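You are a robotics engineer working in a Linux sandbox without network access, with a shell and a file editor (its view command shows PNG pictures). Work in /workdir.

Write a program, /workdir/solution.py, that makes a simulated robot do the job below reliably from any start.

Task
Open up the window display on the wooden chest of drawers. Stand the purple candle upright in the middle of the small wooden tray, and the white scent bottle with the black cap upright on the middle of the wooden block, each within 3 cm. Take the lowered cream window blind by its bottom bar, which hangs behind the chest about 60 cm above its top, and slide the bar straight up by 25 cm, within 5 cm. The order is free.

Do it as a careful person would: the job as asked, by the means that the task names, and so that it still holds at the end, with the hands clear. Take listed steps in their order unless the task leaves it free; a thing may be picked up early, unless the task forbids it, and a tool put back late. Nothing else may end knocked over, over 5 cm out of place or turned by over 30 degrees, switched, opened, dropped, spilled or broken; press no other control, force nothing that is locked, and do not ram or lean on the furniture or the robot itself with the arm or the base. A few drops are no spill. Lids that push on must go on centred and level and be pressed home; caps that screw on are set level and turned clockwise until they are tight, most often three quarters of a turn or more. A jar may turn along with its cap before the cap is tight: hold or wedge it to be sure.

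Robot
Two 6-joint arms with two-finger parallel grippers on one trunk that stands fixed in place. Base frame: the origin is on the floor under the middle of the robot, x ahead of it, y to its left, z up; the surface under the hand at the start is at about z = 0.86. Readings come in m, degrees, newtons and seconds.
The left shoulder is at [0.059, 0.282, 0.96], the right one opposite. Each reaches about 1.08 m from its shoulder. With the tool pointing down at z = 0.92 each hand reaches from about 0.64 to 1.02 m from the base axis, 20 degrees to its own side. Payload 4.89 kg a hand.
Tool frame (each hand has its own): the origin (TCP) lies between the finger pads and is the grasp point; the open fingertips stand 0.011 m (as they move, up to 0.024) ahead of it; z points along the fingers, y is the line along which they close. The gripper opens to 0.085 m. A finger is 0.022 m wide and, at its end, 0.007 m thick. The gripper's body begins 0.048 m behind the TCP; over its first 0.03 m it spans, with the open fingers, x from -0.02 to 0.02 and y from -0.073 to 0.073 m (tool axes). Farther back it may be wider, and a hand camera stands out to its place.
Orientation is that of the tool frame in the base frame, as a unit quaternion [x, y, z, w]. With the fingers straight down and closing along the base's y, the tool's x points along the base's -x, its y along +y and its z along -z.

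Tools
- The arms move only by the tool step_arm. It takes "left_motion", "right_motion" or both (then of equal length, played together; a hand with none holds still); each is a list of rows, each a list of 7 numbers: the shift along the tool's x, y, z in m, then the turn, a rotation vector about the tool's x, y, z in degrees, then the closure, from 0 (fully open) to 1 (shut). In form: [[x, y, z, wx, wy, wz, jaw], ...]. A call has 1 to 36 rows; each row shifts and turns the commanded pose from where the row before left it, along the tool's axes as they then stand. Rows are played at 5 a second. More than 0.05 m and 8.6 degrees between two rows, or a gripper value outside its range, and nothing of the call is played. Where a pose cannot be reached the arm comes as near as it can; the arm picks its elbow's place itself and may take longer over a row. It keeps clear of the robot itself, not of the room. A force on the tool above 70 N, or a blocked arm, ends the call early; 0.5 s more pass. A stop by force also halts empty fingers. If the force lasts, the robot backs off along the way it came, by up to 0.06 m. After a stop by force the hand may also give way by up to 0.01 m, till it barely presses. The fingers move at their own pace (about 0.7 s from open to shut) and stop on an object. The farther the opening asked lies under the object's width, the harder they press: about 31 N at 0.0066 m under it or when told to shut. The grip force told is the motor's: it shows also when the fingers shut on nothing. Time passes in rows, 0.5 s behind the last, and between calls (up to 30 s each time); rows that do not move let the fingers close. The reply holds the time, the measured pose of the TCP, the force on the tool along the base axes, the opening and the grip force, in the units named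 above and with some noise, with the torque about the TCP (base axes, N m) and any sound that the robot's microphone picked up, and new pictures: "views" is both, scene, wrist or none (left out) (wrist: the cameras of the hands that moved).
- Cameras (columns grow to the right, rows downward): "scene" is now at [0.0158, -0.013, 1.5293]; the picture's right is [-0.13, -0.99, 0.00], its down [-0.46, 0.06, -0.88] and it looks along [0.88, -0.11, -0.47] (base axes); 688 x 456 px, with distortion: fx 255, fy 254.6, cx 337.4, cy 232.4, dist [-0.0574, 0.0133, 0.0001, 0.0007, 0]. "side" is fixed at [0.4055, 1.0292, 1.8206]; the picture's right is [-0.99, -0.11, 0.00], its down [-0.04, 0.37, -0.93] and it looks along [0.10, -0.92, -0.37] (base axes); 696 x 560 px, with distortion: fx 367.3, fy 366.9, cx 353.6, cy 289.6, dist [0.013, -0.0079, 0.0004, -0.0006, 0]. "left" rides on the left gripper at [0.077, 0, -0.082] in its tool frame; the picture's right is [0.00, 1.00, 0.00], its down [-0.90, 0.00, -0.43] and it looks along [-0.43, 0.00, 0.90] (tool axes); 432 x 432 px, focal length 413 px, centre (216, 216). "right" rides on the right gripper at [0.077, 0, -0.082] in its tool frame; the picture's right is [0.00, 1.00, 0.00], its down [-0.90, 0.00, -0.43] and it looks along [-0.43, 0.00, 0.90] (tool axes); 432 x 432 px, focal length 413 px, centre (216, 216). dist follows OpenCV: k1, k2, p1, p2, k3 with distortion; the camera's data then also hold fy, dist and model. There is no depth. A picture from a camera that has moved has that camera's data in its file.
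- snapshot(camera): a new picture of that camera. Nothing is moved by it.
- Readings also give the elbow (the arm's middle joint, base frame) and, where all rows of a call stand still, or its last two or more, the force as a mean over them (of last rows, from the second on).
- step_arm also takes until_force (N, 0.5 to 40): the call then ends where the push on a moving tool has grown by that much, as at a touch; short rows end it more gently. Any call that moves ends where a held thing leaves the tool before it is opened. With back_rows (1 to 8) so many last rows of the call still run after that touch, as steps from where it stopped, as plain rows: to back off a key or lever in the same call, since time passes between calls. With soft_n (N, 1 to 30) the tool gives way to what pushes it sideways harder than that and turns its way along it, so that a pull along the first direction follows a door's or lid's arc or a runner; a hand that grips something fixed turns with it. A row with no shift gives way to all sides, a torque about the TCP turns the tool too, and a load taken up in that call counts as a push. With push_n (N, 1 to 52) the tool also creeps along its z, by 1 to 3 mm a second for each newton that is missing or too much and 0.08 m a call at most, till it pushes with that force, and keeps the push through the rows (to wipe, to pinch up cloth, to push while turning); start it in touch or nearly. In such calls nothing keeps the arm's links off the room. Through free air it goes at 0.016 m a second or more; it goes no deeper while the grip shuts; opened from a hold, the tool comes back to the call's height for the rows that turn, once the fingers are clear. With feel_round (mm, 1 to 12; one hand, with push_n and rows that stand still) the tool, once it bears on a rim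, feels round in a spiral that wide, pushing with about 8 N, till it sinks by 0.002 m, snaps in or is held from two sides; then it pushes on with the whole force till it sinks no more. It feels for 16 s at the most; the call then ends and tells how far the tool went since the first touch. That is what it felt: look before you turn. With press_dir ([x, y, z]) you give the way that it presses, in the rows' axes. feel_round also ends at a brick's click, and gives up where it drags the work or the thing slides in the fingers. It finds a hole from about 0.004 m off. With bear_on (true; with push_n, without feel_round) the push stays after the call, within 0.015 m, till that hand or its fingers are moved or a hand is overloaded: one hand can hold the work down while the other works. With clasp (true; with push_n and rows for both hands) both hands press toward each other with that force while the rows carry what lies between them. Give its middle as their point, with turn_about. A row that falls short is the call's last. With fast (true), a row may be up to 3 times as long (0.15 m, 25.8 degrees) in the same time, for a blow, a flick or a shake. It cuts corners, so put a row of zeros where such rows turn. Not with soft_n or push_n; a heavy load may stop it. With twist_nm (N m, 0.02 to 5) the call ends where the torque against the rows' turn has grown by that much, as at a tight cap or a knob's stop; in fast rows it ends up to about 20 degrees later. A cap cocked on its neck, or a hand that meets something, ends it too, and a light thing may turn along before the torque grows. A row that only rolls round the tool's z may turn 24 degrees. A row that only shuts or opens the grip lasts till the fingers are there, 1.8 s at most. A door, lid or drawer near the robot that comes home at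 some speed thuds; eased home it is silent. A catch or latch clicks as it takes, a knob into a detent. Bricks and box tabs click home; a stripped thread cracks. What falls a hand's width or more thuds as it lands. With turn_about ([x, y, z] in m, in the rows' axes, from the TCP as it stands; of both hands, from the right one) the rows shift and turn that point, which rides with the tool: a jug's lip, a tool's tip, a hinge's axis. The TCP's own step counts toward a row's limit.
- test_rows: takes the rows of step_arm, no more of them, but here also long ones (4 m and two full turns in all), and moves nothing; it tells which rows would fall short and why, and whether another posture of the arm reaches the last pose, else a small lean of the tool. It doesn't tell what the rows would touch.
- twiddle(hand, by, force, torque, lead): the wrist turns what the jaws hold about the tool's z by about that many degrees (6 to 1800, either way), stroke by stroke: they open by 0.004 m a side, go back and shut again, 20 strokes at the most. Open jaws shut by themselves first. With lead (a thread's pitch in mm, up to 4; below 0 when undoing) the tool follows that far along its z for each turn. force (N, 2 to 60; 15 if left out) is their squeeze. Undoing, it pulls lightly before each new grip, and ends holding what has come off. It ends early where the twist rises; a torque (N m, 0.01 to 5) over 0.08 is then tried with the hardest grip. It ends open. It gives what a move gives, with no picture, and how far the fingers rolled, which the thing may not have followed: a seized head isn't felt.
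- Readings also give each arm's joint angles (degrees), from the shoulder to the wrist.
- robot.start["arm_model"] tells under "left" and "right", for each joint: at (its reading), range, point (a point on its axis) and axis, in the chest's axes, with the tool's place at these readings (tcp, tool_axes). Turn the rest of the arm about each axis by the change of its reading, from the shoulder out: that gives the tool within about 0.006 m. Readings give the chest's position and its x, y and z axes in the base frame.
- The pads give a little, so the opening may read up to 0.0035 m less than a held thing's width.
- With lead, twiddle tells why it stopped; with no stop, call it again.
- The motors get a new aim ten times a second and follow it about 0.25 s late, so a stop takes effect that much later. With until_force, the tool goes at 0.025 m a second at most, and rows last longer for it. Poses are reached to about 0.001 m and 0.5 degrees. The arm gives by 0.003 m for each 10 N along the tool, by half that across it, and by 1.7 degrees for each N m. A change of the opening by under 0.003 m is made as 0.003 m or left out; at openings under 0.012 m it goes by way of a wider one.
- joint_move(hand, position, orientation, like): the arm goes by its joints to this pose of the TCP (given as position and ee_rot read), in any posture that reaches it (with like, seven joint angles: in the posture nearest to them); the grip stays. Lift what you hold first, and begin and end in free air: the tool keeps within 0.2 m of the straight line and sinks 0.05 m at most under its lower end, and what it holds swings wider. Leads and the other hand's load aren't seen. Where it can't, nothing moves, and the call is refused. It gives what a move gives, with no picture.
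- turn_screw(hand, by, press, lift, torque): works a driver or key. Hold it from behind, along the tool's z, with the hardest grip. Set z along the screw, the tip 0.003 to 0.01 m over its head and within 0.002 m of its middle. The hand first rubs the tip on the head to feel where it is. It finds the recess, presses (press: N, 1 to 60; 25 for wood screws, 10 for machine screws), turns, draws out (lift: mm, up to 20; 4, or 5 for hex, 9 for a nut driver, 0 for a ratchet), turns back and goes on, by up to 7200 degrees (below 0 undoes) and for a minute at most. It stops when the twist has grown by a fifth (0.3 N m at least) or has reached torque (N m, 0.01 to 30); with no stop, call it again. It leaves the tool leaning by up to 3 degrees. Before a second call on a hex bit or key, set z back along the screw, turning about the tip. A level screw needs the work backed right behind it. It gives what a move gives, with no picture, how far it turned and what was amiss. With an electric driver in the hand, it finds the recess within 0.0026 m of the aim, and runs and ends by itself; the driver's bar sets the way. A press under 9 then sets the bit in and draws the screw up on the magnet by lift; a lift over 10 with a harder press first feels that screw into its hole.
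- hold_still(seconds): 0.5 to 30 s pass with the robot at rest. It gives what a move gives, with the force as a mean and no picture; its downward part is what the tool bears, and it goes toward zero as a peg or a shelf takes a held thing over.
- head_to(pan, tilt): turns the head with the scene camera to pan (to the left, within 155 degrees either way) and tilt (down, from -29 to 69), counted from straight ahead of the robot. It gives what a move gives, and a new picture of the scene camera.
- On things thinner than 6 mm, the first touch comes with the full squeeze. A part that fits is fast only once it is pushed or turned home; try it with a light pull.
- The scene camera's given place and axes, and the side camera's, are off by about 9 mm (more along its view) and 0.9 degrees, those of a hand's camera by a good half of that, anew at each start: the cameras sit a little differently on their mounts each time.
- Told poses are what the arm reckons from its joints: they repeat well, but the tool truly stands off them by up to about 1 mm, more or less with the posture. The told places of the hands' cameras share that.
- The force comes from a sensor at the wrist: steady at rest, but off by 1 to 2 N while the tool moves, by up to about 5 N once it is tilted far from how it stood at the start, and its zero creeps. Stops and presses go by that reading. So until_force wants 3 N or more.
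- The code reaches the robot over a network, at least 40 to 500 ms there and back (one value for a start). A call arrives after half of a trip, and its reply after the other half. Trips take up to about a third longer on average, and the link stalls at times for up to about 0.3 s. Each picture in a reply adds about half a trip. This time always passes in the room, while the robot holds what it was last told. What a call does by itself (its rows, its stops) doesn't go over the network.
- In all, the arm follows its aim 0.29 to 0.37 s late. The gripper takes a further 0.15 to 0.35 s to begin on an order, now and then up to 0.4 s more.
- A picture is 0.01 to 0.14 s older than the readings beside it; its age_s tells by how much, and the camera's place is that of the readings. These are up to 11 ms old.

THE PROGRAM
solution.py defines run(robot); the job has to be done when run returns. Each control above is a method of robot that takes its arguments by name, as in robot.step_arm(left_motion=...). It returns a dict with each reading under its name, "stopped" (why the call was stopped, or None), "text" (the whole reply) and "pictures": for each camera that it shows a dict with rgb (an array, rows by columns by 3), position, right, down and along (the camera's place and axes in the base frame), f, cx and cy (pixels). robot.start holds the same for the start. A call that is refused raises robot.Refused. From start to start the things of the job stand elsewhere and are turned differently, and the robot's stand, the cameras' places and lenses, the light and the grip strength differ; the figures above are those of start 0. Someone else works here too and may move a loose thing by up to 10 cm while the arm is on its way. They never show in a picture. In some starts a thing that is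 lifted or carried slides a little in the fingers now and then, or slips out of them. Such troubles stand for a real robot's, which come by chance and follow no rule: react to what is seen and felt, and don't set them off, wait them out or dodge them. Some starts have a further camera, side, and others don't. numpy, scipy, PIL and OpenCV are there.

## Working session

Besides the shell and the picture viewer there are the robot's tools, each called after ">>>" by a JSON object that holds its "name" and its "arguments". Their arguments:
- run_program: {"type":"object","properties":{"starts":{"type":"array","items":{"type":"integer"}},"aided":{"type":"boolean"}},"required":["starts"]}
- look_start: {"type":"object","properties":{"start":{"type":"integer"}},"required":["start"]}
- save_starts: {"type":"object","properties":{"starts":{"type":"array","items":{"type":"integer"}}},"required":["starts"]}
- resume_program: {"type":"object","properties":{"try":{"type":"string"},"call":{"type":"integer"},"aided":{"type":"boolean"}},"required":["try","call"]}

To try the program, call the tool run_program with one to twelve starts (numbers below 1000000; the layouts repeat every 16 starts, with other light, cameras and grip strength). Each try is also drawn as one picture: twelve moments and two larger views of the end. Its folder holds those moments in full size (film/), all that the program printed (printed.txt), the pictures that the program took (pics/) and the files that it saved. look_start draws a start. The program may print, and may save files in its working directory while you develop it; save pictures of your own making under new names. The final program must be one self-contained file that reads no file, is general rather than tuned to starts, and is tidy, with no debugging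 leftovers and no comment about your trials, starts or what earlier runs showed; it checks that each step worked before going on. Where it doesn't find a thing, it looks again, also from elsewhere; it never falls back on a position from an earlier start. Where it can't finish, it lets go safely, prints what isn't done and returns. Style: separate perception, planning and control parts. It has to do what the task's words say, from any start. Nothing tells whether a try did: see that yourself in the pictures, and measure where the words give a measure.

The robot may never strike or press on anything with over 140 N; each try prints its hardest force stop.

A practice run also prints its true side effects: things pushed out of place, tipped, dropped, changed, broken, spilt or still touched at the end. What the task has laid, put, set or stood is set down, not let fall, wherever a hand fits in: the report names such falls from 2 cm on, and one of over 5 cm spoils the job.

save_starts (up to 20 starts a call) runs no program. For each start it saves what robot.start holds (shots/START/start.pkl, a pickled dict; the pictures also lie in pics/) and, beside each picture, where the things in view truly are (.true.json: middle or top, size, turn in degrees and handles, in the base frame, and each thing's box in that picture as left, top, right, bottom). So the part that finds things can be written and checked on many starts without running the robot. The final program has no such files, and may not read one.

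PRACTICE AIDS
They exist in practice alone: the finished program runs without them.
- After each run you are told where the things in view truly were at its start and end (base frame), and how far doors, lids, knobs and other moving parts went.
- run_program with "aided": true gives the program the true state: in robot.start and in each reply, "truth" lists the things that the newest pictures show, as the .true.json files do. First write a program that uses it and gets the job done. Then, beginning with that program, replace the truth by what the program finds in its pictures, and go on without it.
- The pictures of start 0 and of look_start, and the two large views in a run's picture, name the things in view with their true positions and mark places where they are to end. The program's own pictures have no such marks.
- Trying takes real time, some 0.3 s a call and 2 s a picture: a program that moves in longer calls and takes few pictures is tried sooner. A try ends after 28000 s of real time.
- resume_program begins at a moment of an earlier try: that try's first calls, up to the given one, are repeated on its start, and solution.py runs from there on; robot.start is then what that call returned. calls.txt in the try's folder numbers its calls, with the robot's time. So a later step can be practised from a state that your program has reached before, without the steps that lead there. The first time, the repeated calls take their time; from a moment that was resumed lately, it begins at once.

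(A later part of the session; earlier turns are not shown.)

```bash
cd /workdir && cat dev/src/20_perception.py
```

```text
# ---------------------------------------------------------------------------
# Perception
# ---------------------------------------------------------------------------

DIRECTIONS = 12     # edge directions told apart
FOUND = 0.48        # least match that counts as a sighting
SURE = 0.58         # a match so good that other ways of lying need no trying
UPRIGHT = 7.0       # degrees of tilt up to which a thing is taken to stand
FALLEN_TURNS = np.vstack([turn("z", np.arange(0.0, 360.0, 20.0)) @ turn("y", 90.0), turn("y", [180.0])])


def log_colour(rgb, blur=0.8):
    """Per pixel: log of red over green, of blue over green, and of green."""
    logs = np.log(cv2.GaussianBlur(rgb.astype(np.float32), (0, 0), blur) + 8.0)
    return logs[..., 0] - logs[..., 1], logs[..., 2] - logs[..., 1], logs[..., 1]


class View:
    """A picture, the camera that took it, and the pixels that the hand hides."""

    def __init__(self, picture, correction=None):
        self.rgb = picture["rgb"]
        axes = np.array([picture["right"], picture["down"], picture["along"]]).T
        self.camera = Pose(np.array(picture["position"]), Rotation.from_matrix(axes).as_matrix())
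        if correction is not None:
            self.camera = self.camera @ correction
        self.focal = picture["f"]
        self.centre = np.array([picture["cx"], picture["cy"]])
        self.clear = np.ones(self.rgb.shape[:2], np.uint8)
        self.wood = None
        self._maps = {}

    def project(self, points):
        local = (points - self.camera.pos) @ self.camera.rot
        xy = np.clip(local[..., :2] / np.maximum(local[..., 2:], 1e-3), -3.0, 3.0)
        return xy * self.focal + self.centre

    def without(self, solids):
        """The same view, less the pixels that these solids cover."""
        view = copy.copy(self)
        view.clear = self.clear.copy()
        for points in solids:
            hull = cv2.convexHull(self.project(points).round().astype(np.int32))
            cv2.fillConvexPoly(view.clear, hull, 0)
            cv2.polylines(view.clear, [hull], True, 0, 3)
        return view

    def frames(self, pixels):
        rows, columns = self.clear.shape
        u, v = pixels[..., 0], pixels[..., 1]
        return (u >= 1) & (u < columns - 2) & (v >= 1) & (v < rows - 2)

    def shows(self, pixels):
        inside = self.frames(pixels)
        u, v = (pixels[..., 0] * inside).astype(int), (pixels[..., 1] * inside).astype(int)
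        return inside & (self.clear[v, u] > 0)

    def sample(self, image, points):
        """The image's values at a 2-d grid of points, nan where they don't show."""
        pixels = self.project(points).astype(np.float32)
        values = cv2.remap(image, pixels[..., 0], pixels[..., 1], cv2.INTER_LINEAR)
        values[~self.shows(pixels)] = np.nan
        return values

    def wood_colour(self):
        """The colour of the chest's top, to which all other colours are referred."""
        xs, ys = np.meshgrid(np.arange(*AREA[0], 0.005), np.arange(*AREA[1], 0.005))
        points = np.dstack([xs, ys, np.full_like(xs, TOP_Z)])
        red, blue, _ = (self.sample(c, points) for c in log_colour(self.rgb))
        brown = red - blue > np.nanpercentile(red - blue, 55)
        return np.median(red[brown]), np.median(blue[brown])

    def colours(self):
        """How well each pixel matches each of COLOURS, from 0 to 1."""
        red, blue, light = log_colour(self.rgb)
        red, blue = red - self.wood[0], blue - self.wood[1]
        wood = ramp(abs(red), 0.14, 0.08) * ramp(abs(blue), 0.17, 0.1)
        light = light - np.median(light[wood > 0.5] if (wood > 0.5).mean() > 0.02 else light)
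        grey = ramp(blue - red, 0.12, 0.28) * ramp(blue + red, 0.26, 0.14)
        maps = {
            "black": ramp(light, -0.1, -0.35) * ramp(blue - red, 0.0, 0.12) * ramp(red, 0.03, -0.03),
            "white": grey * ramp(light, -0.45, -0.1),
            "pale": ramp(blue - red, 0.0, 0.18) * ramp(blue + red, 0.26, 0.14) * ramp(light, -0.8, -0.4),
            "gold": ramp(blue, 0.0, -0.15) * ramp(red, 0.2, 0.1),
            "purple": ramp(blue + red, 0.08, 0.25) * ramp(blue - red - 0.5 * light, 0.25, 0.38),
            "mauve": ramp(blue + red, 0.1, 0.17),
            "wax": ramp(blue + red, 0.18, 0.11) * ramp(red, 0.0, -0.07),
            "orange": ramp(red - blue, -0.04, 0.1) * ramp(blue + red, 0.2, 0.1),
            "amber": ramp(red - blue, 0.15, 0.45),
            "shade": ramp(red - blue, 0.0, 0.15) * ramp(light, -0.1, -0.4),
            "wood": wood,
        }
        return np.array([maps[name] for name in COLOURS], np.float32)

    def edges(self):
        """For each direction, how clearly an edge runs that way, from 0 to 1."""
        red, blue, _ = log_colour(self.rgb, 1.2)
        gradients = [[weight * cv2.Sobel(channel, cv2.CV_32F, dx, 1 - dx) / 8 for dx in (1, 0)]
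                     for channel, weight in ((log_colour(self.rgb)[2], 1.0), (red, 2.5), (blue, 2.0))]
        strengths = []
        for angle in np.arange(DIRECTIONS) * np.pi / DIRECTIONS:
            across = np.sqrt(sum((gy * np.cos(angle) - gx * np.sin(angle)) ** 2 for gx, gy in gradients))
            strengths.append(across / (across + 0.04))
        strengths = np.array(strengths, np.float32)
        return np.maximum(strengths - 0.7 * np.roll(strengths, DIRECTIONS // 2, axis=0), 0.0)

    def maps(self, slack):
        """Edge and colour maps that forgive a miss of about `slack` pixels."""
        if slack not in self._maps:
            if slack == 0:
                self._maps[0] = self.edges(), self.colours()
            else:
                edges, colours = self.maps(0)
                kernel = cv2.getStructuringElement(cv2.MORPH_ELLIPSE, (slack + 1, slack + 1))
                self._maps[slack] = (
                    np.array([cv2.GaussianBlur(cv2.dilate(m, kernel), (0, 0), slack / 2) for m in edges]),
                    np.array([cv2.GaussianBlur(m, (0, 0), slack / 3) for m in colours]))
        return self._maps[slack]


def look_up(maps, layer, pixels):
    """Bilinear values of maps[layer] at the pixels."""
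    _, rows, columns = maps.shape
    u, v = np.clip(pixels[..., 0], 0, columns - 1.001), np.clip(pixels[..., 1], 0, rows - 1.001)
    iu, iv = u.astype(int), v.astype(int)
    du, dv = u - iu, v - iv
    at, flat = (layer * rows + iv) * columns + iu, maps.ravel()
    return ((flat[at] * (1 - du) + flat[at + 1] * du) * (1 - dv)
            + (flat[at + columns] * (1 - du) + flat[at + columns + 1] * du) * dv)


def evidence(shape, view, positions, rotations, slack):
    """What a view shows of the shape in each of many poses.

    Gives the part of its edges that is in sight, the edges' summed match and their
    number, and for each colour the spots' summed match and their weight.
    """
    distance = np.linalg.norm(positions.mean(0) - view.camera.pos)
    pixels_off = slack * view.focal / distance
    edge_maps, colour_maps = view.maps(0 if pixels_off < 1.4 else 2 ** round(np.log2(min(pixels_off, 32))))
    eyes = np.einsum("nji,nj->ni", rotations, view.camera.pos - positions)

    def pixels_of(points):
        return view.project(points @ rotations.transpose(0, 2, 1) + positions[:, None])

    def facing(points, normals):
        return (eyes @ normals.T - (points * normals).sum(1)) / np.linalg.norm(eyes, axis=1)[:, None]

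    points, tangents, face_a, face_b, kind = np.split(shape.edges, (3, 6, 9, 12), axis=1)
    front_a, front_b = facing(points, face_a) > 0, facing(points, face_b) > 0
    due = np.choose(kind[:, 0].astype(int), [front_a | front_b, front_a ^ front_b, front_a & front_b])
    due &= shape.exposed(points, eyes)
    pixels = pixels_of(points)
    run = pixels_of(points + 1e-3 * tangents) - pixels
    direction = np.round(np.arctan2(run[..., 1], run[..., 0]) * DIRECTIONS / np.pi).astype(int)
    seen = due & view.shows(pixels)
    edge_hits = (look_up(edge_maps, direction % DIRECTIONS, pixels) * seen).sum(1)

    points, normals, colour = np.split(shape.spots, (3, 6), axis=1)
    colour = colour[:, 0].astype(int)
    pixels = pixels_of(points)
    weight = ramp(facing(points, normals), 0.05, 0.5) * shape.exposed(points, eyes) * view.shows(pixels)
    member = np.eye(len(COLOURS))[colour]
    return (seen.sum(1) / (due.sum(1) + 1e-9), edge_hits, seen.sum(1),
            (look_up(colour_maps, colour, pixels) * weight) @ member, weight @ member)


def match(shape, views, positions, rotations, slack):
    """How well the shape fits the views in each of many poses, from 0 to 1.

    A pose loses if it is mostly out of sight, if the shape's first mark doesn't show, or
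    if any of its marks isn't where it should show.
    """
    scores = []
    for i in range(0, len(positions), 1500):
        parts = [evidence(shape, view, positions[i:i + 1500], rotations[i:i + 1500], slack) for view in views]
        in_sight = np.max([part[0] for part in parts], axis=0)
        edge_hits, edges, colour_hits, weights = map(sum, zip(*[part[1:] for part in parts]))
        colours, counts = colour_hits / (weights + 1e-9), np.minimum(weights / 3, 1.0)
        colour_match = (colours * counts).sum(1) / np.maximum(counts.sum(1), 1.0)
        marked = counts[:, shape.marks[0]] * (1 - counts * ramp(colours, 0.4, 0.0))[:, shape.marks].min(1)
        scores.append(np.sqrt(edge_hits / (edges + 2) * colour_match * marked) * ramp(in_sight, 0.0, 0.7))
    return np.concatenate(scores)


@dataclass
class Sighting:
    pose: Pose
    score: float


def refine(shape, views, pose, shift, spin, rounds=14):
    """Improves a pose by trying ever smaller changes of it.

    shift (m) and spin (degrees) give the first changes' size along and about x, y and z.
    """
    random = np.random.default_rng(0)
    spread = np.r_[shift, np.radians(spin)]
    place, rot = shape.place(pose), pose.rot
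    for _ in range(rounds):
        changes = random.standard_normal((90, 6)) * spread
        changes = np.vstack([changes, -changes])
        rotations = Rotation.from_rotvec(changes[:, 3:]).as_matrix() @ rot
        positions = shape.positions(place + changes[:, :3], rotations)
        scores = match(shape, views, positions, rotations, slack=0.7 * spread[:3].max())
        best = changes[np.argsort(-scores)[:18]]
        place = place + best[:, :3].mean(0)
        rot = Rotation.from_rotvec(best[:, 3:].mean(0)).as_matrix() @ rot
        spread = 0.35 * spread + 0.65 * best.std(0)
    pose = Pose(shape.positions(place, rot), rot)
    return Sighting(pose, match(shape, views, pose.pos[None], rot[None], slack=0.001)[0])


def search(shape, views, rotations, area, ground_z, keep=4, step=0.012):
    """The best few poses for the shape within an area, turned in any of the given ways.

    ground_z gives, for places on the chest, the z at which the shape would rest there.
    """
    xs, ys = np.meshgrid(np.arange(*area[0], step), np.arange(*area[1], step))
    places = np.c_[xs.ravel(), ys.ravel(), np.zeros(xs.size)]
    places[:, 2] = ground_z(places)
    middles = places + UP * shape.height / 2
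    places = places[np.any([view.frames(view.project(middles)) for view in views], axis=0)]
    if not len(places):
        return []
    rots = np.tile(rotations, (len(places), 1, 1))
    positions = shape.positions(np.repeat(places, len(rotations), axis=0), rots)
    scores = match(shape, views, positions, rots, slack=0.6 * step)
    found = []
    for _ in range(keep):
        best = np.argmax(scores)
        found.append(refine(shape, views, Pose(positions[best], rots[best]),
                            (step / 2, step / 2, 0.0), (0.0, 0.0, 8.0), rounds=10))
        alike = (rots[:, :, 0] @ rots[best, :, 0] > 0.9) & (rots[:, :, 2] @ rots[best, :, 2] > 0.9)
        scores[alike & (np.linalg.norm(positions - positions[best], axis=1) < 0.025)] = -1.0
    return found


def upright_turns(shape):
    return turn("z", np.arange(0.0, shape.symmetry or 1, 12.0))


def best_of(sightings):
    return max(sightings, key=lambda sighting: sighting.score, default=None)


def pose_if_found(sighting):
    return sighting.pose if sighting and sighting.score > FOUND else None


def around(point, reach):
    return (point[0] - reach, point[0] + reach), (point[1] - reach, point[1] + reach)


def find_stand(shape, views, area):
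    """The pose of the tray or the block, or None."""
    return pose_if_found(best_of(search(shape, views, upright_turns(shape), area, lambda places: TOP_Z)))


def fit_any_way(shape, views, poses):
    """The best fit, tilted in any way, that is reached from one of the poses."""
    return best_of(refine(shape, views, pose, shift, (spin,) * 3, rounds=24) for pose in poses
                   for shift, spin in (((0.004, 0.004, 0.0), 6.0), ((0.012, 0.012, 0.01), 18.0)))


def find_loose(shape, views, area, ground):
    """The pose of the candle or the bottle, be it standing, leaning or lying; or None."""
    guesses = search(shape, views, upright_turns(shape), area, ground.z_at)
    if not guesses:
        return None
    best = best_of(refine(shape, views, guess.pose, (0.002, 0.002, 0.003), (3.0, 3.0, 3.0))
                   for guess in guesses)
    if best.score < SURE or best.pose.tilt > UPRIGHT:
        guesses = guesses[:2] + search(shape, views, FALLEN_TURNS, area, ground.z_at)
        best = best_of([best, fit_any_way(shape, views, [guess.pose for guess in guesses])])
        end_for_end = best.pose @ Pose(shape.height * UP, turn("y", 180.0))
        best = best_of([best, fit_any_way(shape, views, [end_for_end])])
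    pose = pose_if_found(best)
    if pose is None or pose.tilt > UPRIGHT:
        return pose
    x, y, _ = shape.middle(pose)
    floor = ground.z_at(pose.pos)
    foot = np.array([x, y, floor if abs(floor - pose.pos[2]) < 0.015 else pose.pos[2]])
    return refine(shape, views, Pose(foot, turn("z", pose.yaw)), (0.002, 0.002, 0.0), (0.0, 0.0, 2.0)).pose


def find_again(shape, views, last):
    """The pose of a thing that may have been shifted and turned, but not tilted; or None.

    Of a thing that is partly hidden, only a clearly better match counts as a move.
    """
    place = shape.place(last)
    turns = upright_turns(shape) if last.tilt < UPRIGHT else turn("z", (-15.0, 0.0, 15.0))
    here = refine(shape, views, last, (0.003, 0.003, 0.0), (0.0, 0.0, 3.0))
    elsewhere = best_of(search(shape, views, turns @ last.rot, around(place, 0.12), lambda places: place[2]))
    return pose_if_found(elsewhere if elsewhere and elsewhere.score > here.score + 0.05 else here)


def find_cushions(views, x_range, y_inside):
    """The y of the cushions' inner edges, to the right and to the left of y_inside."""
    ys = np.arange(*AREA[1], 0.004)
    grid_x, grid_y = np.meshgrid(np.arange(*x_range, 0.004), ys)
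    points = np.dstack([grid_x, grid_y, np.full_like(grid_x, TOP_Z + CUSHION_SEAM)])
    wood = np.ma.masked_invalid([view.sample(view.maps(0)[1][COLOURS.index("wood")], points)
                                 for view in views]).max(0)
    covered = ((wood < 0.4).sum(1).filled(0) > 0.3 * wood.count(1)) & (wood.count(1) > 15)
    covered = np.convolve(covered, np.ones(5), "same") >= 3
    return (ys[covered & (ys < y_inside)].max(initial=ys[0]),
            ys[covered & (ys > y_inside)].min(initial=ys[-1]))


def camera_correction(view, tool):
    """Where the hand camera truly sits, relative to its told place.

    Taken from the open fingertips, which stand dark against the plain blind.
    Returns None when they don't show as expected.
    """
    grey = cv2.resize(view.rgb.astype(np.float32).mean(2), None, fx=4, fy=4)
    rows, columns = grey.shape
    backdrop = np.median(grey[3 * rows // 4:, 2 * columns // 5:3 * columns // 5])
    _, _, boxes, _ = cv2.connectedComponentsWithStats((grey < 0.7 * backdrop).astype(np.uint8))
    tips = []
    for side in (-1, 1):
        fingers = [box for box in boxes[1:] if box[1] > rows / 2 and box[3] > rows / 8
                   and np.sign(box[0] + box[2] / 2 - columns / 2) == side]
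        if not fingers:
            return None
        left, top, width, _, _ = max(fingers, key=lambda box: box[4])
        tips.append([left + width * (side < 0), top])
    tips = np.array(tips) / 4 - 0.5
    # The points of each fingertip that bound its outline inward and toward the camera.
    inner = view.camera.inverse().apply(tool.apply([[-0.007, y, 0.01] for y in (-0.0427, 0.0427)]))
    outer = view.camera.inverse().apply(tool.apply([[0.0083, y, 0.01] for y in (-0.046, 0.046)]))

    def as_pose(x):
        return Pose(x[:3], turn("z", np.degrees(x[3])))

    def misfit(x):
        a, b = as_pose(x).inverse().apply(inner), as_pose(x).inverse().apply(outer)
        return (np.c_[a[:, 0] / a[:, 2], b[:, 1] / b[:, 2]] * view.focal + view.centre - tips).ravel()

    solution = least_squares(misfit, np.zeros(4), x_scale=0.01).x
    plausible = np.abs(solution[:3]).max() < 0.035 and abs(solution[3]) < np.radians(3.0)
    return as_pose(solution) if plausible else None


def bar_profile(view):
    """Upward slopes of sight, and how clearly a long level edge lies at each."""
    slopes = np.arange(1.0, -0.6, -0.002)
    sideways, upward = np.meshgrid(np.linspace(-0.4, 0.4, 160), slopes)
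    points = view.camera.pos + np.dstack([np.ones_like(upward), sideways, upward])
    rows = np.ma.masked_invalid([view.sample(c, points) for c in log_colour(view.rgb)])
    shown = rows[0].count(axis=1) > 60
    change = np.ma.median(rows[:, 2:] - rows[:, :-2], axis=2).filled(0.0) / 2
    strength = np.r_[0.0, np.linalg.norm(change * [[2.0], [2.0], [1.0]], axis=0), 0.0] * shown
    return slopes[::-1], strength[::-1]


def find_bar(views):
    """The middle of the blind's handle, or None.

    The bar is the highest pair of long level edges, under the plain cloth; the
    views from different heights give its distance.
    """
    xs, zs = np.meshgrid(np.arange(0.5, 1.0, 0.001), np.arange(1.25, 1.9, 0.0005))
    fits = []
    for view in views:
        slopes, strength = bar_profile(view)
        strength = cv2.GaussianBlur(strength[:, None], (1, 0), 0, sigmaY=1.2)[:, 0]
        strength = strength / (strength + 0.012)
        anything_above = np.maximum.accumulate(strength[::-1])[::-1]

        def slope(dx, dz):
            return (zs + dz - view.camera.pos[2]) / np.maximum(xs + dx - view.camera.pos[0], 0.01)

        top = np.maximum(slope(BAR_FRONT, BAR_TOP), slope(BAR_BACK, BAR_TOP))
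        bottom = np.minimum(slope(BAR_FRONT, BAR_BOTTOM), slope(BAR_BACK, BAR_BOTTOM))
        fits.append(np.interp(slope(BAR_FRONT, BAR_TOP), slopes, strength)
                    + np.interp(bottom, slopes, strength)
                    - 1.5 * np.interp(top + 0.02, slopes, anything_above))
    best = np.unravel_index(np.argmax(sum(fits)), xs.shape)
    if min(fit[best] for fit in fits) < 0.4:
        return None
    y = find_handle(views, xs[best], zs[best])
    return None if y is None else np.array([xs[best], y, zs[best]])


def find_handle(views, x, z):
    """Where along the bar its otherwise even face is broken by the handle."""
    step = 0.001
    ys = np.arange(*AREA[1], step)
    grid_y, grid_z = np.meshgrid(ys, z + np.arange(BAR_BOTTOM + 0.003, BAR_TOP - 0.003, step))
    points = np.dstack([np.full_like(grid_y, x + BAR_FRONT), grid_y, grid_z])
    unevenness = []
    for view in views:
        face = np.ma.masked_invalid(view.sample(log_colour(view.rgb)[2], points))
        change = face[2:] - face[:-2]
        change -= np.ma.median(change, axis=1)[:, None]
        unevenness.append(np.minimum(abs(change), 0.05).mean(0))
    unevenness = np.ma.array(unevenness).mean(0)
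    if not unevenness.count():
        return None
    level = np.ma.median(unevenness)
    length = round(HANDLE_LENGTH / step)
    response = np.convolve(unevenness.filled(level), np.ones(length) / length, "same")
    best = np.argmax(response)
    return ys[best] if response[best] > max(1.6 * level, level + 0.006) else None
```

```bash
cd /workdir && cat dev/src/30_planning.py dev/src/40_control.py
```

```text
# ---------------------------------------------------------------------------
# Planning
# ---------------------------------------------------------------------------

# Grips from above: the TCP's height over the thing's foot, the width there, and the
# degrees between the turns that fit. A later one serves where the first has no room.
TOP_GRIPS = {CANDLE: [(0.058, 0.076, 10)], BOTTLE: [(0.087, 0.055, 90), (0.119, 0.027, 15)]}
# Grips across a lying thing: the TCP's height along it, its way back from the axis, and
# the degrees between the hand and the thing's axis.
SLANTED_GRIPS = {CANDLE: [(0.066, 0.003, (25, 35, 45, 55, 65, 90)), (0.02, 0.003, (125, 140))],
                 BOTTLE: [(0.067, 0.009, (45, 55, 65, 75, 90))]}
STANDOFF = 0.09         # the last, straight part of the way to a grip
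CARRY_HEIGHT = 0.022    # of a carried thing over what it passes
MARGINS = (0.024, 0.018, 0.012, 0.008, 0.004)
TRAVEL_Z = TOP_Z + BLOCK.height + BOTTLE.height + 0.04      # clear of everything on the chest


class ArmBody:
    """Points on the surface of the left hand and wrist, for any pose of the tool."""

    def __init__(self, start):
        model = start["arm_model"]["left"]
        points, axes = np.array(model["point"]), np.array(model["axis"])
        self.base = points[0, :2] + start["chest position"][:2]
        self.hand_length = (points[5] - model["tcp"]) @ axes[6]
        self.wrist_length = (points[6] - points[5]) @ axes[5]
        self.wrist_offset = (points[0] - points[5]) @ axes[1]
        cube = np.delete(box_corners(*[(-1, 0, 1)] * 3), 13, axis=0)
        self.ball = 0.06 * unit(cube)
        camera = CAMERA_IN_TOOL + 0.022 * cube
        palm = box_corners((-0.02, 0.02), np.linspace(-0.073, 0.073, 7), (-0.048,))
        barrel = [circle(0.045, 10)[0] - z * UP for z in (0.078, 0.12, 0.16)]
        self.hand = np.vstack([camera, palm, *barrel])

    def points(self, tool, opening):
        wrist = tool.apply(-self.hand_length * UP)
        reach = wrist[:2] - self.base
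        pan = np.arctan2(reach[1], reach[0]) + np.arcsin(min(self.wrist_offset / np.hypot(*reach), 1.0))
        across = np.array([-np.sin(pan), np.cos(pan), 0.0])
        bend = wrist - self.wrist_length * unit(np.cross(tool.rot[:, 2], across))
        joints = np.array([wrist, bend, bend + 0.5 * self.wrist_offset * across,
                           bend + self.wrist_offset * across])
        return np.vstack([tool.apply(np.vstack([self.hand, *finger_solids(opening)])),
                          (joints[:, None] + self.ball).reshape(-1, 3)])


@dataclass
class Grip:
    tool: Pose          # in the thing's own frame
    width: float
    penalty: float

    @property
    def opening(self):
        return min(self.width + 0.024, MAX_OPENING)


@dataclass
class Plan:
    grip: Grip
    pick: Pose          # the tool where it takes the thing
    place: Pose         # the tool where it lets go
    cost: float


def backed_off(tool, by):
    return tool.shifted(-by * tool.rot[:, 2])


def wrist_turn(rot):
    """The tool's turn away from pointing down, as a rotation vector in degrees."""
    return Rotation.from_matrix(TOOL_DOWN.T @ rot).as_rotvec(degrees=True)


def degrees_between(rot_a, rot_b):
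    return np.linalg.norm(wrist_turn(rot_a) - wrist_turn(rot_b))


def blend(rot_a, rot_b, shares):
    """Orientations between two others, by a way that never winds the wrist up."""
    a, b = wrist_turn(rot_a), wrist_turn(rot_b)
    return TOOL_DOWN @ Rotation.from_rotvec(a + np.multiply.outer(shares, b - a), degrees=True).as_matrix()


def rise_needed(points, terrain, beside, above, above_top):
    """By how much the points must rise to keep these margins; negative if they have room."""
    z = terrain.z_at(points, beside)
    return (z + np.where(z > TOP_Z + 0.005, above, above_top) - points[..., 2]).max(-1)


def cost_at(tool, grip, terrain, body):
    """How cramped and awkward the straight way to a grip is; infinite where the hand doesn't fit."""
    awkward = np.linalg.norm(wrist_turn(tool.rot))
    if awkward > 165 or tool.tilt < 100:
        return np.inf
    points = np.vstack([body.points(backed_off(tool, by), grip.opening)
                        for by in np.linspace(0.0, STANDOFF, 4)])
    for margin in MARGINS:
        if rise_needed(points, terrain, margin, margin, 0.003) <= 0:
            return 1e-5 / margin ** 1.5 + 3e-5 * awkward + 2e-6 * (180 - tool.tilt) ** 2
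    return np.inf


def upper_side(shape, pose):
    """The turn about a fallen thing's axis that takes its x axis to the side that faces up.

    For one that stands on its head, that is the side toward the robot.
    """
    x, y, _ = (UP if pose.tilt < 155 else np.array([-1.0, 0.0, 0.0])) @ pose.rot
    degrees = np.degrees(np.arctan2(y, x))
    return turn("z", shape.symmetry * round(degrees / shape.symmetry) if shape.symmetry else degrees)


def grips_for(shape, pose):
    grips = []
    if pose.tilt < 50:
        for rank, (height, width, step) in enumerate(TOP_GRIPS[shape]):
            grips += [Grip(Pose(height * UP, rot @ TOOL_DOWN), width, 0.012 * rank)
                      for rot in turn("z", np.arange(0, 360, step))]
    if pose.tilt > 25:
        for height, back, slants in SLANTED_GRIPS[shape]:
            grips += [Grip(backed_off(Pose(height * UP, rot @ TOOL_DOWN), back), shape.width, 0.0)
                      for slant in slants
                      for rot in upper_side(shape, pose) @ turn("y", slant) @ turn("z", (0, 180))]
    return grips


def standing_on(seat):
    return [Pose(seat, rot) for rot in turn("z", np.arange(0, 360, 10))]


def lying_on(spot, shape, pose):
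    """The ways to lay a lying thing on a spot, with the same side up."""
    rots = turn("z", np.arange(0, 360, 30)) @ turn("y", -90.0) @ upper_side(shape, pose).T
    return [Pose(spot + UP * shape.width / 2 - rot[:, 2] * shape.height / 2, rot) for rot in rots]


def plan_moves(shape, pose, goals, terrain, body):
    """Ways to take the thing and set it down in one of the goal poses, the best first."""
    picks = [(grip.penalty + cost_at(pose @ grip.tool, grip, terrain, body), grip)
             for grip in grips_for(shape, pose)]
    plans = []
    for pick_cost, grip in sorted(picks, key=lambda pick: pick[0])[:12]:
        pick = pose @ grip.tool
        for place in [goal @ grip.tool for goal in goals if pick_cost < np.inf]:
            cost = cost_at(place, grip, terrain, body) + 1.5e-5 * degrees_between(pick.rot, place.rot)
            plans.append(Plan(grip, pick, place, pick_cost + cost))
    return sorted((plan for plan in plans if plan.cost < np.inf), key=lambda plan: plan.cost)


def plan_laying(shape, pose, seat, terrain, body):
    """Ways to lay a hemmed-in lying thing where it can then be taken and stood on the seat."""
    goals = [goal for goal in lying_on(terrain.free_spot(shape.middle(pose)), shape, pose)
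             if goal.rot[0, 2] < 0.1 and plan_moves(shape, goal, standing_on(seat), terrain, body)]
    return plan_moves(shape, pose, goals, terrain, body)


def cheapest_path(costs, first, last):
    """The cells of a grid that lead from one to another at the least cost, and that cost."""
    cells = np.argwhere(np.ones(costs.shape))
    links = cKDTree(cells).query_pairs(1.5, output_type="ndarray")
    weights = np.linalg.norm(cells[links[:, 0]] - cells[links[:, 1]], axis=1) * costs.ravel()[links].mean(1)
    first, last = (np.ravel_multi_index(cell, costs.shape) for cell in (first, last))
    totals, toward_last = dijkstra(coo_matrix((weights, links.T), shape=(costs.size, costs.size)),
                                   directed=False, indices=last, return_predecessors=True)
    path = [first]
    while path[-1] != last:
        path.append(toward_last[path[-1]])
    return cells[path], totals[first]


def plan_carry(shape, grip, start, end, terrain, body, cell=0.0125):
    """Tool poses from over `start` to over `end`, and the way's cost.

    The thing goes round what stands between if it can, and no higher than it must,
    least of all near the chest's front edge.
    """
    outline = [rectangle(shape.width * size, shape.width * size, 3, 0.45)[0] for size in (0.2, 0.45)]
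    held = grip.tool.inverse().apply(np.vstack(shape.solids + outline))

    def heights(tool, shifts=np.zeros((1, 1, 3))):
        """How high the tool must be, and the thing's foot then is, at shifts from a pose at z = 0."""
        thing, arm = tool.apply(held), body.points(tool, grip.width)
        z = np.maximum(rise_needed(thing + shifts, terrain, 0.018, CARRY_HEIGHT, CARRY_HEIGHT),
                       rise_needed(arm + shifts, terrain, 0.012, 0.012, 0.003))
        return z, z + thing[:, 2].min() - TOP_Z

    xs = np.arange(terrain.x_range[0] + 0.06, terrain.x_range[1], cell)
    ys = np.arange(*terrain.y_range, cell)
    shares = np.linspace(0.0, 1.0, int(degrees_between(start.rot, end.rot) / 12) + 2)
    middle = (start.pos + end.pos) * [0.5, 0.5, 0.0]
    shifts = (box_corners(xs, ys, (0.0,)) - middle)[:, None]
    feet = np.array([heights(Pose(middle, rot), shifts)[1] for rot in blend(start.rot, end.rot, shares)])
    ends = [(k, np.argmin(abs(xs - tool.pos[0])), np.argmin(abs(ys - tool.pos[1])))
            for k, tool in ((0, start), (len(shares) - 1, end))]
    near_edge = ramp(xs - terrain.x_range[0], 0.2, 0.06)[:, None]
    risk = (feet.reshape(-1, len(xs), len(ys)) / 0.04) ** 2 * (1 + 2 * near_edge)
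    cells, cost = cheapest_path(cell * (1 + risk), *ends)

    path = np.c_[shares[cells[:, 0]], xs[cells[:, 1]], ys[cells[:, 2]]]
    path = np.vstack([[0.0, *start.pos[:2]], path, [1.0, *end.pos[:2]]])
    for _ in range(3):
        path[1:-1] = (path[:-2] + 2 * path[1:-1] + path[2:]) / 4
    tools = [Pose(np.array([x, y, 0.0]), blend(start.rot, end.rot, share)) for share, x, y in path]
    zs = np.minimum([heights(tool)[0][0] for tool in tools], TRAVEL_Z + shape.height)
    zs[0], zs[-1] = max(zs[0], start.pos[2]), max(zs[-1], end.pos[2] + CARRY_HEIGHT)
    steps = np.arange(len(zs))
    zs = (zs - 0.03 * np.maximum(abs(steps[:, None] - steps) - 0.7, 0.0)).max(1)
    return [tool.shifted(z * UP) for tool, z in zip(tools, zs)], cost


def at_travel_height(tool, body):
    """The same pose, raised until hand and wrist pass over everything on the chest."""
    return tool.shifted(UP * max(TRAVEL_Z - body.points(tool, MAX_OPENING)[:, 2].min(), 0.0))


def looking_at(point, yaw, back):
    """The tool pose, pointing down and turned by yaw, whose camera sees the point from so far back."""
    rot = turn("z", yaw) @ TOOL_DOWN
    return Pose(point + rot @ ([back, 0.0, -0.32] - CAMERA_IN_TOOL), rot)


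# ---------------------------------------------------------------------------
# Control
# ---------------------------------------------------------------------------

FREE_STEP, CARRY_STEP, FINE_STEP = 0.04, 0.02, 0.004    # per row


def park_right_hand(robot):
    """Takes the right hand, which has no part in the job, out of the left one's way."""
    rot = Rotation.from_quat(robot.start["right_ee_rot"]).as_matrix()
    row = [*map(float, np.array([-0.08, -0.24, 0.04]) @ rot / 8), 0.0, 0.0, 0.0, 0.0]
    robot.step_arm(right_motion=[row] * 8)


class Hand:
    """Moves the left hand along straight lines and keeps its latest readings."""

    def __init__(self, robot):
        self.robot = robot
        self.reply = robot.start
        self.closure = 0.0

    @property
    def tool(self):
        return Pose(np.array(self.reply["left_position"]),
                    Rotation.from_quat(self.reply["left_ee_rot"]).as_matrix())

    @property
    def opening(self):
        return self.reply["left_width"]

    @property
    def loaded(self):
        """Whether the fingers press on something between them."""
        return self.opening > 0.003 and self.reply["left_finger_force"] > 5.0

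    def holds(self, width):
        return self.loaded and abs(self.opening - width) < 0.005

    def rows(self, poses, step, degrees=8.0):
        rows, here = [], self.tool
        for there in poses:
            way = there.pos - here.pos
            n = int(max(np.linalg.norm(way) / step, degrees_between(here.rot, there.rot) / degrees)) + 1
            for rot in blend(here.rot, there.rot, np.arange(1, n + 1) / n):
                spin = Rotation.from_matrix(here.rot.T @ rot).as_rotvec(degrees=True)
                rows.append([*map(float, way @ here.rot / n), *map(float, spin), self.closure])
                here = Pose(here.pos + way / n, rot)
        return rows

    def play(self, rows, **options):
        for i in range(0, len(rows), 36):
            self.reply = self.robot.step_arm(left_motion=rows[i:i + 36], **options)
            if self.reply["stopped"]:
                return False
        return True

    def move(self, *poses, step=FREE_STEP, **options):
        """Goes through the poses; tells whether it came to the last without a stop."""
        return (self.play(self.rows(poses, step), **options)
                and np.linalg.norm(self.tool.pos - poses[-1].pos) < 0.015)

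    def touch_down(self, depth):
        """Sinks slowly until the held thing is borne; tells whether that came within the depth."""
        rows = self.rows([self.tool.shifted(-depth * UP)], FINE_STEP)
        return not self.play(rows, until_force=4.0)

    def reaches(self, *poses):
        reply = self.robot.test_rows(left_motion=self.rows(poses, step=1.0, degrees=45.0))
        return "fall short" not in reply["text"]

    def stay(self, **options):
        return self.play([[0.0] * 6 + [self.closure]], **options)

    def open(self, opening=MAX_OPENING):
        closure = float(max(1.0 - opening / MAX_OPENING, 0.0))
        if closure != self.closure:
            self.closure = closure
            self.stay()

    def grip(self, width):
        """Closes far enough under the width for the full force; tells whether that width is held."""
        self.open(max(width - 0.012, 0.0))
        return self.holds(width)


class Eye:
    """Takes pictures with the hand's camera and turns them into views."""

    def __init__(self, hand):
        self.hand = hand
        self.correction = None
        self.wood = None

    def look(self):
        self.hand.stay(views="wrist")
        tool = self.hand.tool
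        view = View(dict(self.hand.reply["pictures"]["left"], position=tool.apply(CAMERA_IN_TOOL)),
                    self.correction)
        view.wood = self.wood
        return view.without([tool.apply(solid) for solid in finger_solids(self.hand.opening)])

    def calibrate(self):
        """To be called with the open hand in front of the blind."""
        if self.correction is None:
            self.correction = camera_correction(self.look(), self.hand.tool)

    def learn_wood(self, views):
        """To be called with views of the whole top."""
        if self.wood is None:
            self.wood = np.mean([view.wood_colour() for view in views], axis=0)
        for view in views:
            view.wood = self.wood
```

```bash
cd /workdir && cat dev/src/50_job.py
```

```text
# ---------------------------------------------------------------------------
# The job
# ---------------------------------------------------------------------------

TOOL_AT_BLIND = turn("y", -75.0) @ TOOL_DOWN                        # the camera looks nearly level
TOOL_ON_HANDLE = turn("x", 90.0) @ turn("y", -90.0) @ TOOL_DOWN     # the fingers close upright
HANDLE_OPENING = 0.045
CENTRED = 0.018         # a thing seen this near its stand's middle is left there
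ATTEMPTS = 8


class Setback(Exception):
    """A step didn't work."""


class Blind:
    """Finds the blind's handle and slides the bar up by it."""

    def __init__(self, hand, eye):
        self.hand, self.eye = hand, eye
        self.watch_x = hand.tool.pos[0] - 0.04
        self.handle = None      # as last seen
        self.raised = False

    def look_for_handle(self, y, z):
        """Looks at the bar from two heights, and from other places if need be."""
        for dy, dz in ((0.0, 0.0), (-0.15, -0.06), (0.15, 0.06), (-0.3, 0.0), (0.0, -0.15)):
            views = []
            for height in (0.05, -0.1):
                self.hand.move(Pose(np.array([self.watch_x, y + dy, z + dz + height]), TOOL_AT_BLIND))
                self.eye.calibrate()
                views.append(self.eye.look())
            handle = find_bar(views)
            if handle is not None:
                self.handle = handle
                return
        raise Setback("the blind's bar isn't to be seen")

    def slide_to(self, goal_z):
        hand = self.hand
        grip = backed_off(Pose(self.handle, TOOL_ON_HANDLE), 0.006)
        hand.move(backed_off(grip, 0.1))
        hand.open(HANDLE_OPENING)
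        hand.move(backed_off(grip, 0.04))
        if hand.move(grip, until_force=8.0):
            if hand.grip(HANDLE_THICKNESS):
                hand.move(hand.tool.shifted(UP * (goal_z - self.handle[2])), step=0.012)
            hand.open(HANDLE_OPENING)
        hand.move(backed_off(hand.tool, 0.1))
        hand.open()

    def lift(self):
        self.look_for_handle(self.hand.tool.pos[1], TOP_Z + BAR_ABOVE_TOP)
        goal_z = self.handle[2] + BLIND_RISE
        for _ in range(ATTEMPTS):
            self.slide_to(goal_z)
            self.look_for_handle(self.handle[1], self.hand.tool.pos[2])
            if abs(self.handle[2] - goal_z) < 0.025:
                self.raised = True
                return
        raise Setback("the blind's bar doesn't come to its height")


class Display:
    """What is known of the things on the chest, and the looks that tell it."""

    def __init__(self, hand, eye, body, handle):
        self.hand, self.eye, self.body = hand, eye, body
        window_x = None if handle is None else handle[0] + WINDOW_BEHIND_HANDLE
        self.x_range = AREA[0] if window_x is None else (window_x - CHEST_DEPTH, window_x)
        self.cushions = None
        self.poses = {}         # the things as last seen
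        self.upset = set()      # things that fell, or may have

    def terrain(self, *without):
        others = {shape: pose for shape, pose in self.poses.items() if shape not in without}
        return Terrain(others, self.x_range, self.cushions or AREA[1])

    def seat(self, shape):
        stand = STAND_OF[shape]
        return self.poses[stand].pos + SEAT_HEIGHT[stand] * UP

    def miss(self, shape):
        """How far the thing stands off its stand's middle; infinite unless it is upright on it."""
        if shape not in self.poses or STAND_OF[shape] not in self.poses:
            return np.inf
        offset = self.poses[shape].pos - self.seat(shape)
        return np.hypot(*offset[:2]) if self.poses[shape].tilt < UPRIGHT and abs(offset[2]) < 0.015 else np.inf

    def travel(self, tool):
        """Takes the empty hand to a pose, over everything on the chest."""
        self.hand.move(at_travel_height(self.hand.tool, self.body), at_travel_height(tool, self.body))

    def view_from(self, tool):
        x = np.clip(tool.pos[0], self.x_range[0] - 0.03, self.x_range[1] - 0.14)
        self.travel(Pose(np.r_[x, tool.pos[1:]], tool.rot))
        return self.eye.look()

    def hiding(self, views, *shapes):
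        solids = solids_of({shape: self.poses[shape] for shape in shapes if shape in self.poses})
        return [view.without(solids) for view in views]

    def note(self, shape, pose):
        self.poses.pop(shape, None)
        if pose is not None:
            self.poses[shape] = pose

    def find_things(self, views):
        area = self.x_range, AREA[1]
        self.poses = {}
        self.note(BLOCK, find_stand(BLOCK, views, area))
        for shape in (CANDLE, BOTTLE):
            self.note(shape, find_loose(shape, self.hiding(views, CANDLE), area, self.terrain(CANDLE)))
        self.note(BLOCK, find_stand(BLOCK, self.hiding(views, CANDLE, BOTTLE), area))
        self.note(TRAY, find_stand(TRAY, self.hiding(views, CANDLE, BOTTLE, BLOCK), area))

    def survey(self):
        """Finds the things from high up; adds views from elsewhere while one is missing."""
        x, z = self.x_range[0] + 0.02, TOP_Z + 0.49
        views = []
        for places in (((x, 0.32), (x, 0.08)), ((x + 0.15, 0.08), (x + 0.15, 0.32)),
                       ((x, 0.52), (x - 0.05, 0.2), (x, -0.1))):
            views += [self.view_from(Pose(np.array([*place, z]), TOOL_DOWN)) for place in places]
            self.eye.learn_wood(views)
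            self.find_things(views)
            if len(self.poses) == 4:
                break
        if self.poses and self.cushions is None:
            middle = np.mean([pose.pos[1] for pose in self.poses.values()])
            self.cushions = find_cushions(self.hiding(views, *self.poses),
                                          (self.x_range[0] + 0.05, self.x_range[1] - 0.1), middle)
        for shape in STAND_OF:
            if shape in self.poses and (shape in self.upset or self.poses[shape].tilt > UPRIGHT):
                self.study(shape)

    def study(self, shape):
        """Looks from all round at how a thing stands or lies."""
        self.upset.add(shape)
        middle = shape.middle(self.poses[shape])
        views = [self.view_from(looking_at(middle, yaw, 0.24)) for yaw in (100.0, 35.0, -35.0, -100.0)]
        pose = find_loose(shape, views, around(middle, 0.05), self.terrain(CANDLE, BOTTLE))
        if pose is not None:
            self.poses[shape] = pose

    def follow(self, shape, view):
        """Finds the thing anew in a close view; returns how far it had moved."""
        last = self.poses[shape]
        pose = find_again(shape, self.hiding([view], *set(STAND_OF) - {shape}), last)
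        if pose is None:
            raise Setback(f"the {shape.name} isn't where it was")
        self.poses[shape] = pose
        return np.linalg.norm(shape.middle(pose) - shape.middle(last))


class Arranger:
    """Stands the candle and the bottle on their stands."""

    def __init__(self, display):
        self.display = display
        self.hand, self.eye, self.body = display.hand, display.eye, display.body
        self.setbacks = {shape: [] for shape in STAND_OF}       # how the hand was turned at each

    def plans(self, shape, terrain):
        goals = standing_on(self.display.seat(shape))
        return plan_moves(shape, self.display.poses[shape], goals, terrain, self.body)

    def pick_one(self, shape, plans):
        """The best plan that the arm can follow; a way of taking that went wrong is tried later."""
        plans = sorted(plans, key=lambda plan: plan.cost + 0.01 * sum(
            degrees_between(plan.pick.rot, rot) < 8 for rot in self.setbacks[shape]))
        for plan in plans[:6] + plans[6::5]:
            standoff = backed_off(plan.pick, STANDOFF)
            if self.hand.reaches(at_travel_height(standoff, self.body), standoff, plan.pick,
                                 plan.pick.shifted(0.1 * UP), plan.place.shifted(0.03 * UP), plan.place):
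                return plan
        return None

    def choose_plan(self, shape):
        pose, terrain = self.display.poses[shape], self.display.terrain(shape)
        plan = self.pick_one(shape, self.plans(shape, terrain))
        if plan is None and pose.tilt > 25:
            plan = self.pick_one(shape, plan_laying(shape, pose, self.display.seat(shape), terrain, self.body))
        if plan is None:
            raise Setback(f"the hand has no room at the {shape.name}")
        return plan

    def hindrance(self, shape):
        """By how much the other loose thing makes it harder to move this one now."""
        costs = []
        for terrain in (self.display.terrain(shape), self.display.terrain(*STAND_OF)):
            plans = self.plans(shape, terrain)
            if not plans:
                return np.inf
            plan = plans[0]
            costs.append(50 * plan.cost + plan_carry(shape, plan.grip, plan.pick, plan.place, terrain, self.body)[1])
        return costs[0] - costs[1] + 0.05 * (shape is BOTTLE)

    def approach(self, shape):
        """Brings the open hand right before the thing, following it if it is moved."""
        display, hand = self.display, self.hand
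        moved = np.inf
        for _ in range(ATTEMPTS):
            plan = self.choose_plan(shape)
            standoff = backed_off(plan.pick, STANDOFF)
            if moved > 0.015 or degrees_between(standoff.rot, hand.tool.rot) > 20:
                display.travel(standoff)
                hand.open(plan.grip.opening)
                if display.poses[shape].tilt < UPRIGHT and display.follow(shape, self.eye.look()) > 0.015:
                    continue
            if not hand.move(standoff, step=CARRY_STEP):
                raise Setback(f"the hand was stopped on its way to the {shape.name}")
            moved = display.follow(shape, self.eye.look())
            if moved < 0.004:
                return plan
        raise Setback(f"the {shape.name} doesn't stay put")

    def take(self, shape):
        """Grips the thing; returns the plan by which it is held."""
        hand = self.hand
        plan = self.approach(shape)
        pose = self.display.poses[shape]
        picks = [pose @ grip.tool for grip in grips_for(shape, pose) if grip.width == plan.grip.width]
        pick = min(picks, key=lambda pick: degrees_between(pick.rot, plan.pick.rot))
        hand.open(plan.grip.opening)
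        hand.move(backed_off(pick, STANDOFF - 0.01), step=CARRY_STEP)
        if not hand.move(pick, until_force=6.0):
            raise Setback(f"the fingers met something beside the {shape.name}")
        if not hand.grip(plan.grip.width):
            raise Setback(f"the fingers didn't close on the {shape.name}")
        return plan

    def check_hold(self, shape, grip):
        if not self.hand.holds(grip.width):
            raise Setback(f"the {shape.name} slipped out")

    def carry(self, shape, grip, place):
        """Carries the held thing to just over the place."""
        way, _ = plan_carry(shape, grip, self.hand.tool, place, self.display.terrain(shape), self.body)
        arrived = self.hand.move(*way, place.shifted(CARRY_HEIGHT * UP), step=CARRY_STEP)
        self.check_hold(shape, grip)
        if not arrived:
            raise Setback(f"the hand was stopped while it carried the {shape.name}")

    def stand_shift(self, shape, grip):
        """Looks past the held thing for how far its stand has been moved."""
        stand, poses = STAND_OF[shape], self.display.poses
        view = self.eye.look()
        self.check_hold(shape, grip)
        view = view.without(solids_of({shape: self.hand.tool @ grip.tool.inverse()}))
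        pose = find_again(stand, [view], poses[stand])
        if pose is None or np.linalg.norm(pose.pos - poses[stand].pos) < 0.022:
            return np.zeros(3)
        shift, poses[stand] = pose.pos - poses[stand].pos, pose
        return shift

    def lower(self, shape, grip, place):
        """Lowers the held thing; tells whether it is borne at about the height that was planned."""
        hand = self.hand
        borne = hand.touch_down(hand.tool.pos[2] - place.pos[2] + 0.012)
        self.check_hold(shape, grip)
        if borne and hand.tool.pos[2] > place.pos[2] + 0.004:
            # Higher than planned: the thing slid in the fingers, or the stop was a jolt.
            borne = hand.touch_down(hand.tool.pos[2] - place.pos[2] + 0.012)
            self.check_hold(shape, grip)
        return borne

    def let_go(self):
        self.hand.open(self.hand.opening + 0.024)
        self.hand.move(at_travel_height(self.hand.tool, self.body), step=CARRY_STEP)
        self.hand.open()

    def move(self, shape):
        """Takes the thing and sets it down: on its stand if that can be done in one go."""
        display, stand = self.display, STAND_OF[shape]
        display.follow(stand, display.view_from(looking_at(display.seat(shape), 0.0, 0.19)))
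        plan = self.take(shape)
        taken, place = self.hand.tool, plan.place
        for _ in range(3):
            self.carry(shape, plan.grip, place)
            upright = (place @ plan.grip.tool.inverse()).tilt < UPRIGHT
            shift = self.stand_shift(shape, plan.grip) if upright else np.zeros(3)
            if shift.any():
                place = place.shifted(shift)
            elif self.lower(shape, plan.grip, place):
                self.let_go()
                return
            else:
                break
        self.carry(shape, plan.grip, taken)
        raise Setback(f"the {stand.name} wasn't under the {shape.name}")

    def withdraw(self):
        """Sets down whatever the hand still holds, and takes the hand clear."""
        if self.hand.loaded:
            self.hand.touch_down(self.hand.tool.pos[2] - TOP_Z - 0.03)
        self.let_go()

    def arrange(self):
        display = self.display
        tries = dict.fromkeys(STAND_OF, 0)
        unsettled = set()       # things whose last move went wrong
        while True:
            display.survey()
            due = [shape for shape, stand in STAND_OF.items()
                   if shape in display.poses and stand in display.poses and tries[shape] < ATTEMPTS
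                   and (shape in unsettled or display.miss(shape) > CENTRED)]
            if not due:
                return
            if len(due) > 1:
                due.sort(key=lambda shape: (tries[shape] // 2, self.hindrance(shape)))
            shape = due[0]
            tries[shape] += 1
            try:
                self.move(shape)
                unsettled.discard(shape)
            except Setback as setback:
                print(f"Setback: {setback}; looking again.")
                unsettled.add(shape)
                display.upset.add(shape)
                self.setbacks[shape].append(self.hand.tool.rot)
                self.withdraw()


def run(robot):
    hand, body = Hand(robot), ArmBody(robot.start)
    eye = Eye(hand)
    blind = Blind(hand, eye)
    park_right_hand(robot)
    try:
        blind.lift()
    except Setback as setback:
        print(f"Setback: {setback}.")
    display = Display(hand, eye, body, blind.handle)
    arranger = Arranger(display)
    try:
        arranger.arrange()
    except robot.Refused as refusal:
        print(f"The robot refused a call: {refusal}")
        arranger.withdraw()
    undone = ["blind"] * (not blind.raised) + [shape.name for shape in STAND_OF if display.miss(shape) > 0.027]
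    if undone:
        print("Not done:", ", ".join(undone))
    else:
        print("The blind is up, the candle stands in the tray and the bottle on the block.")
```

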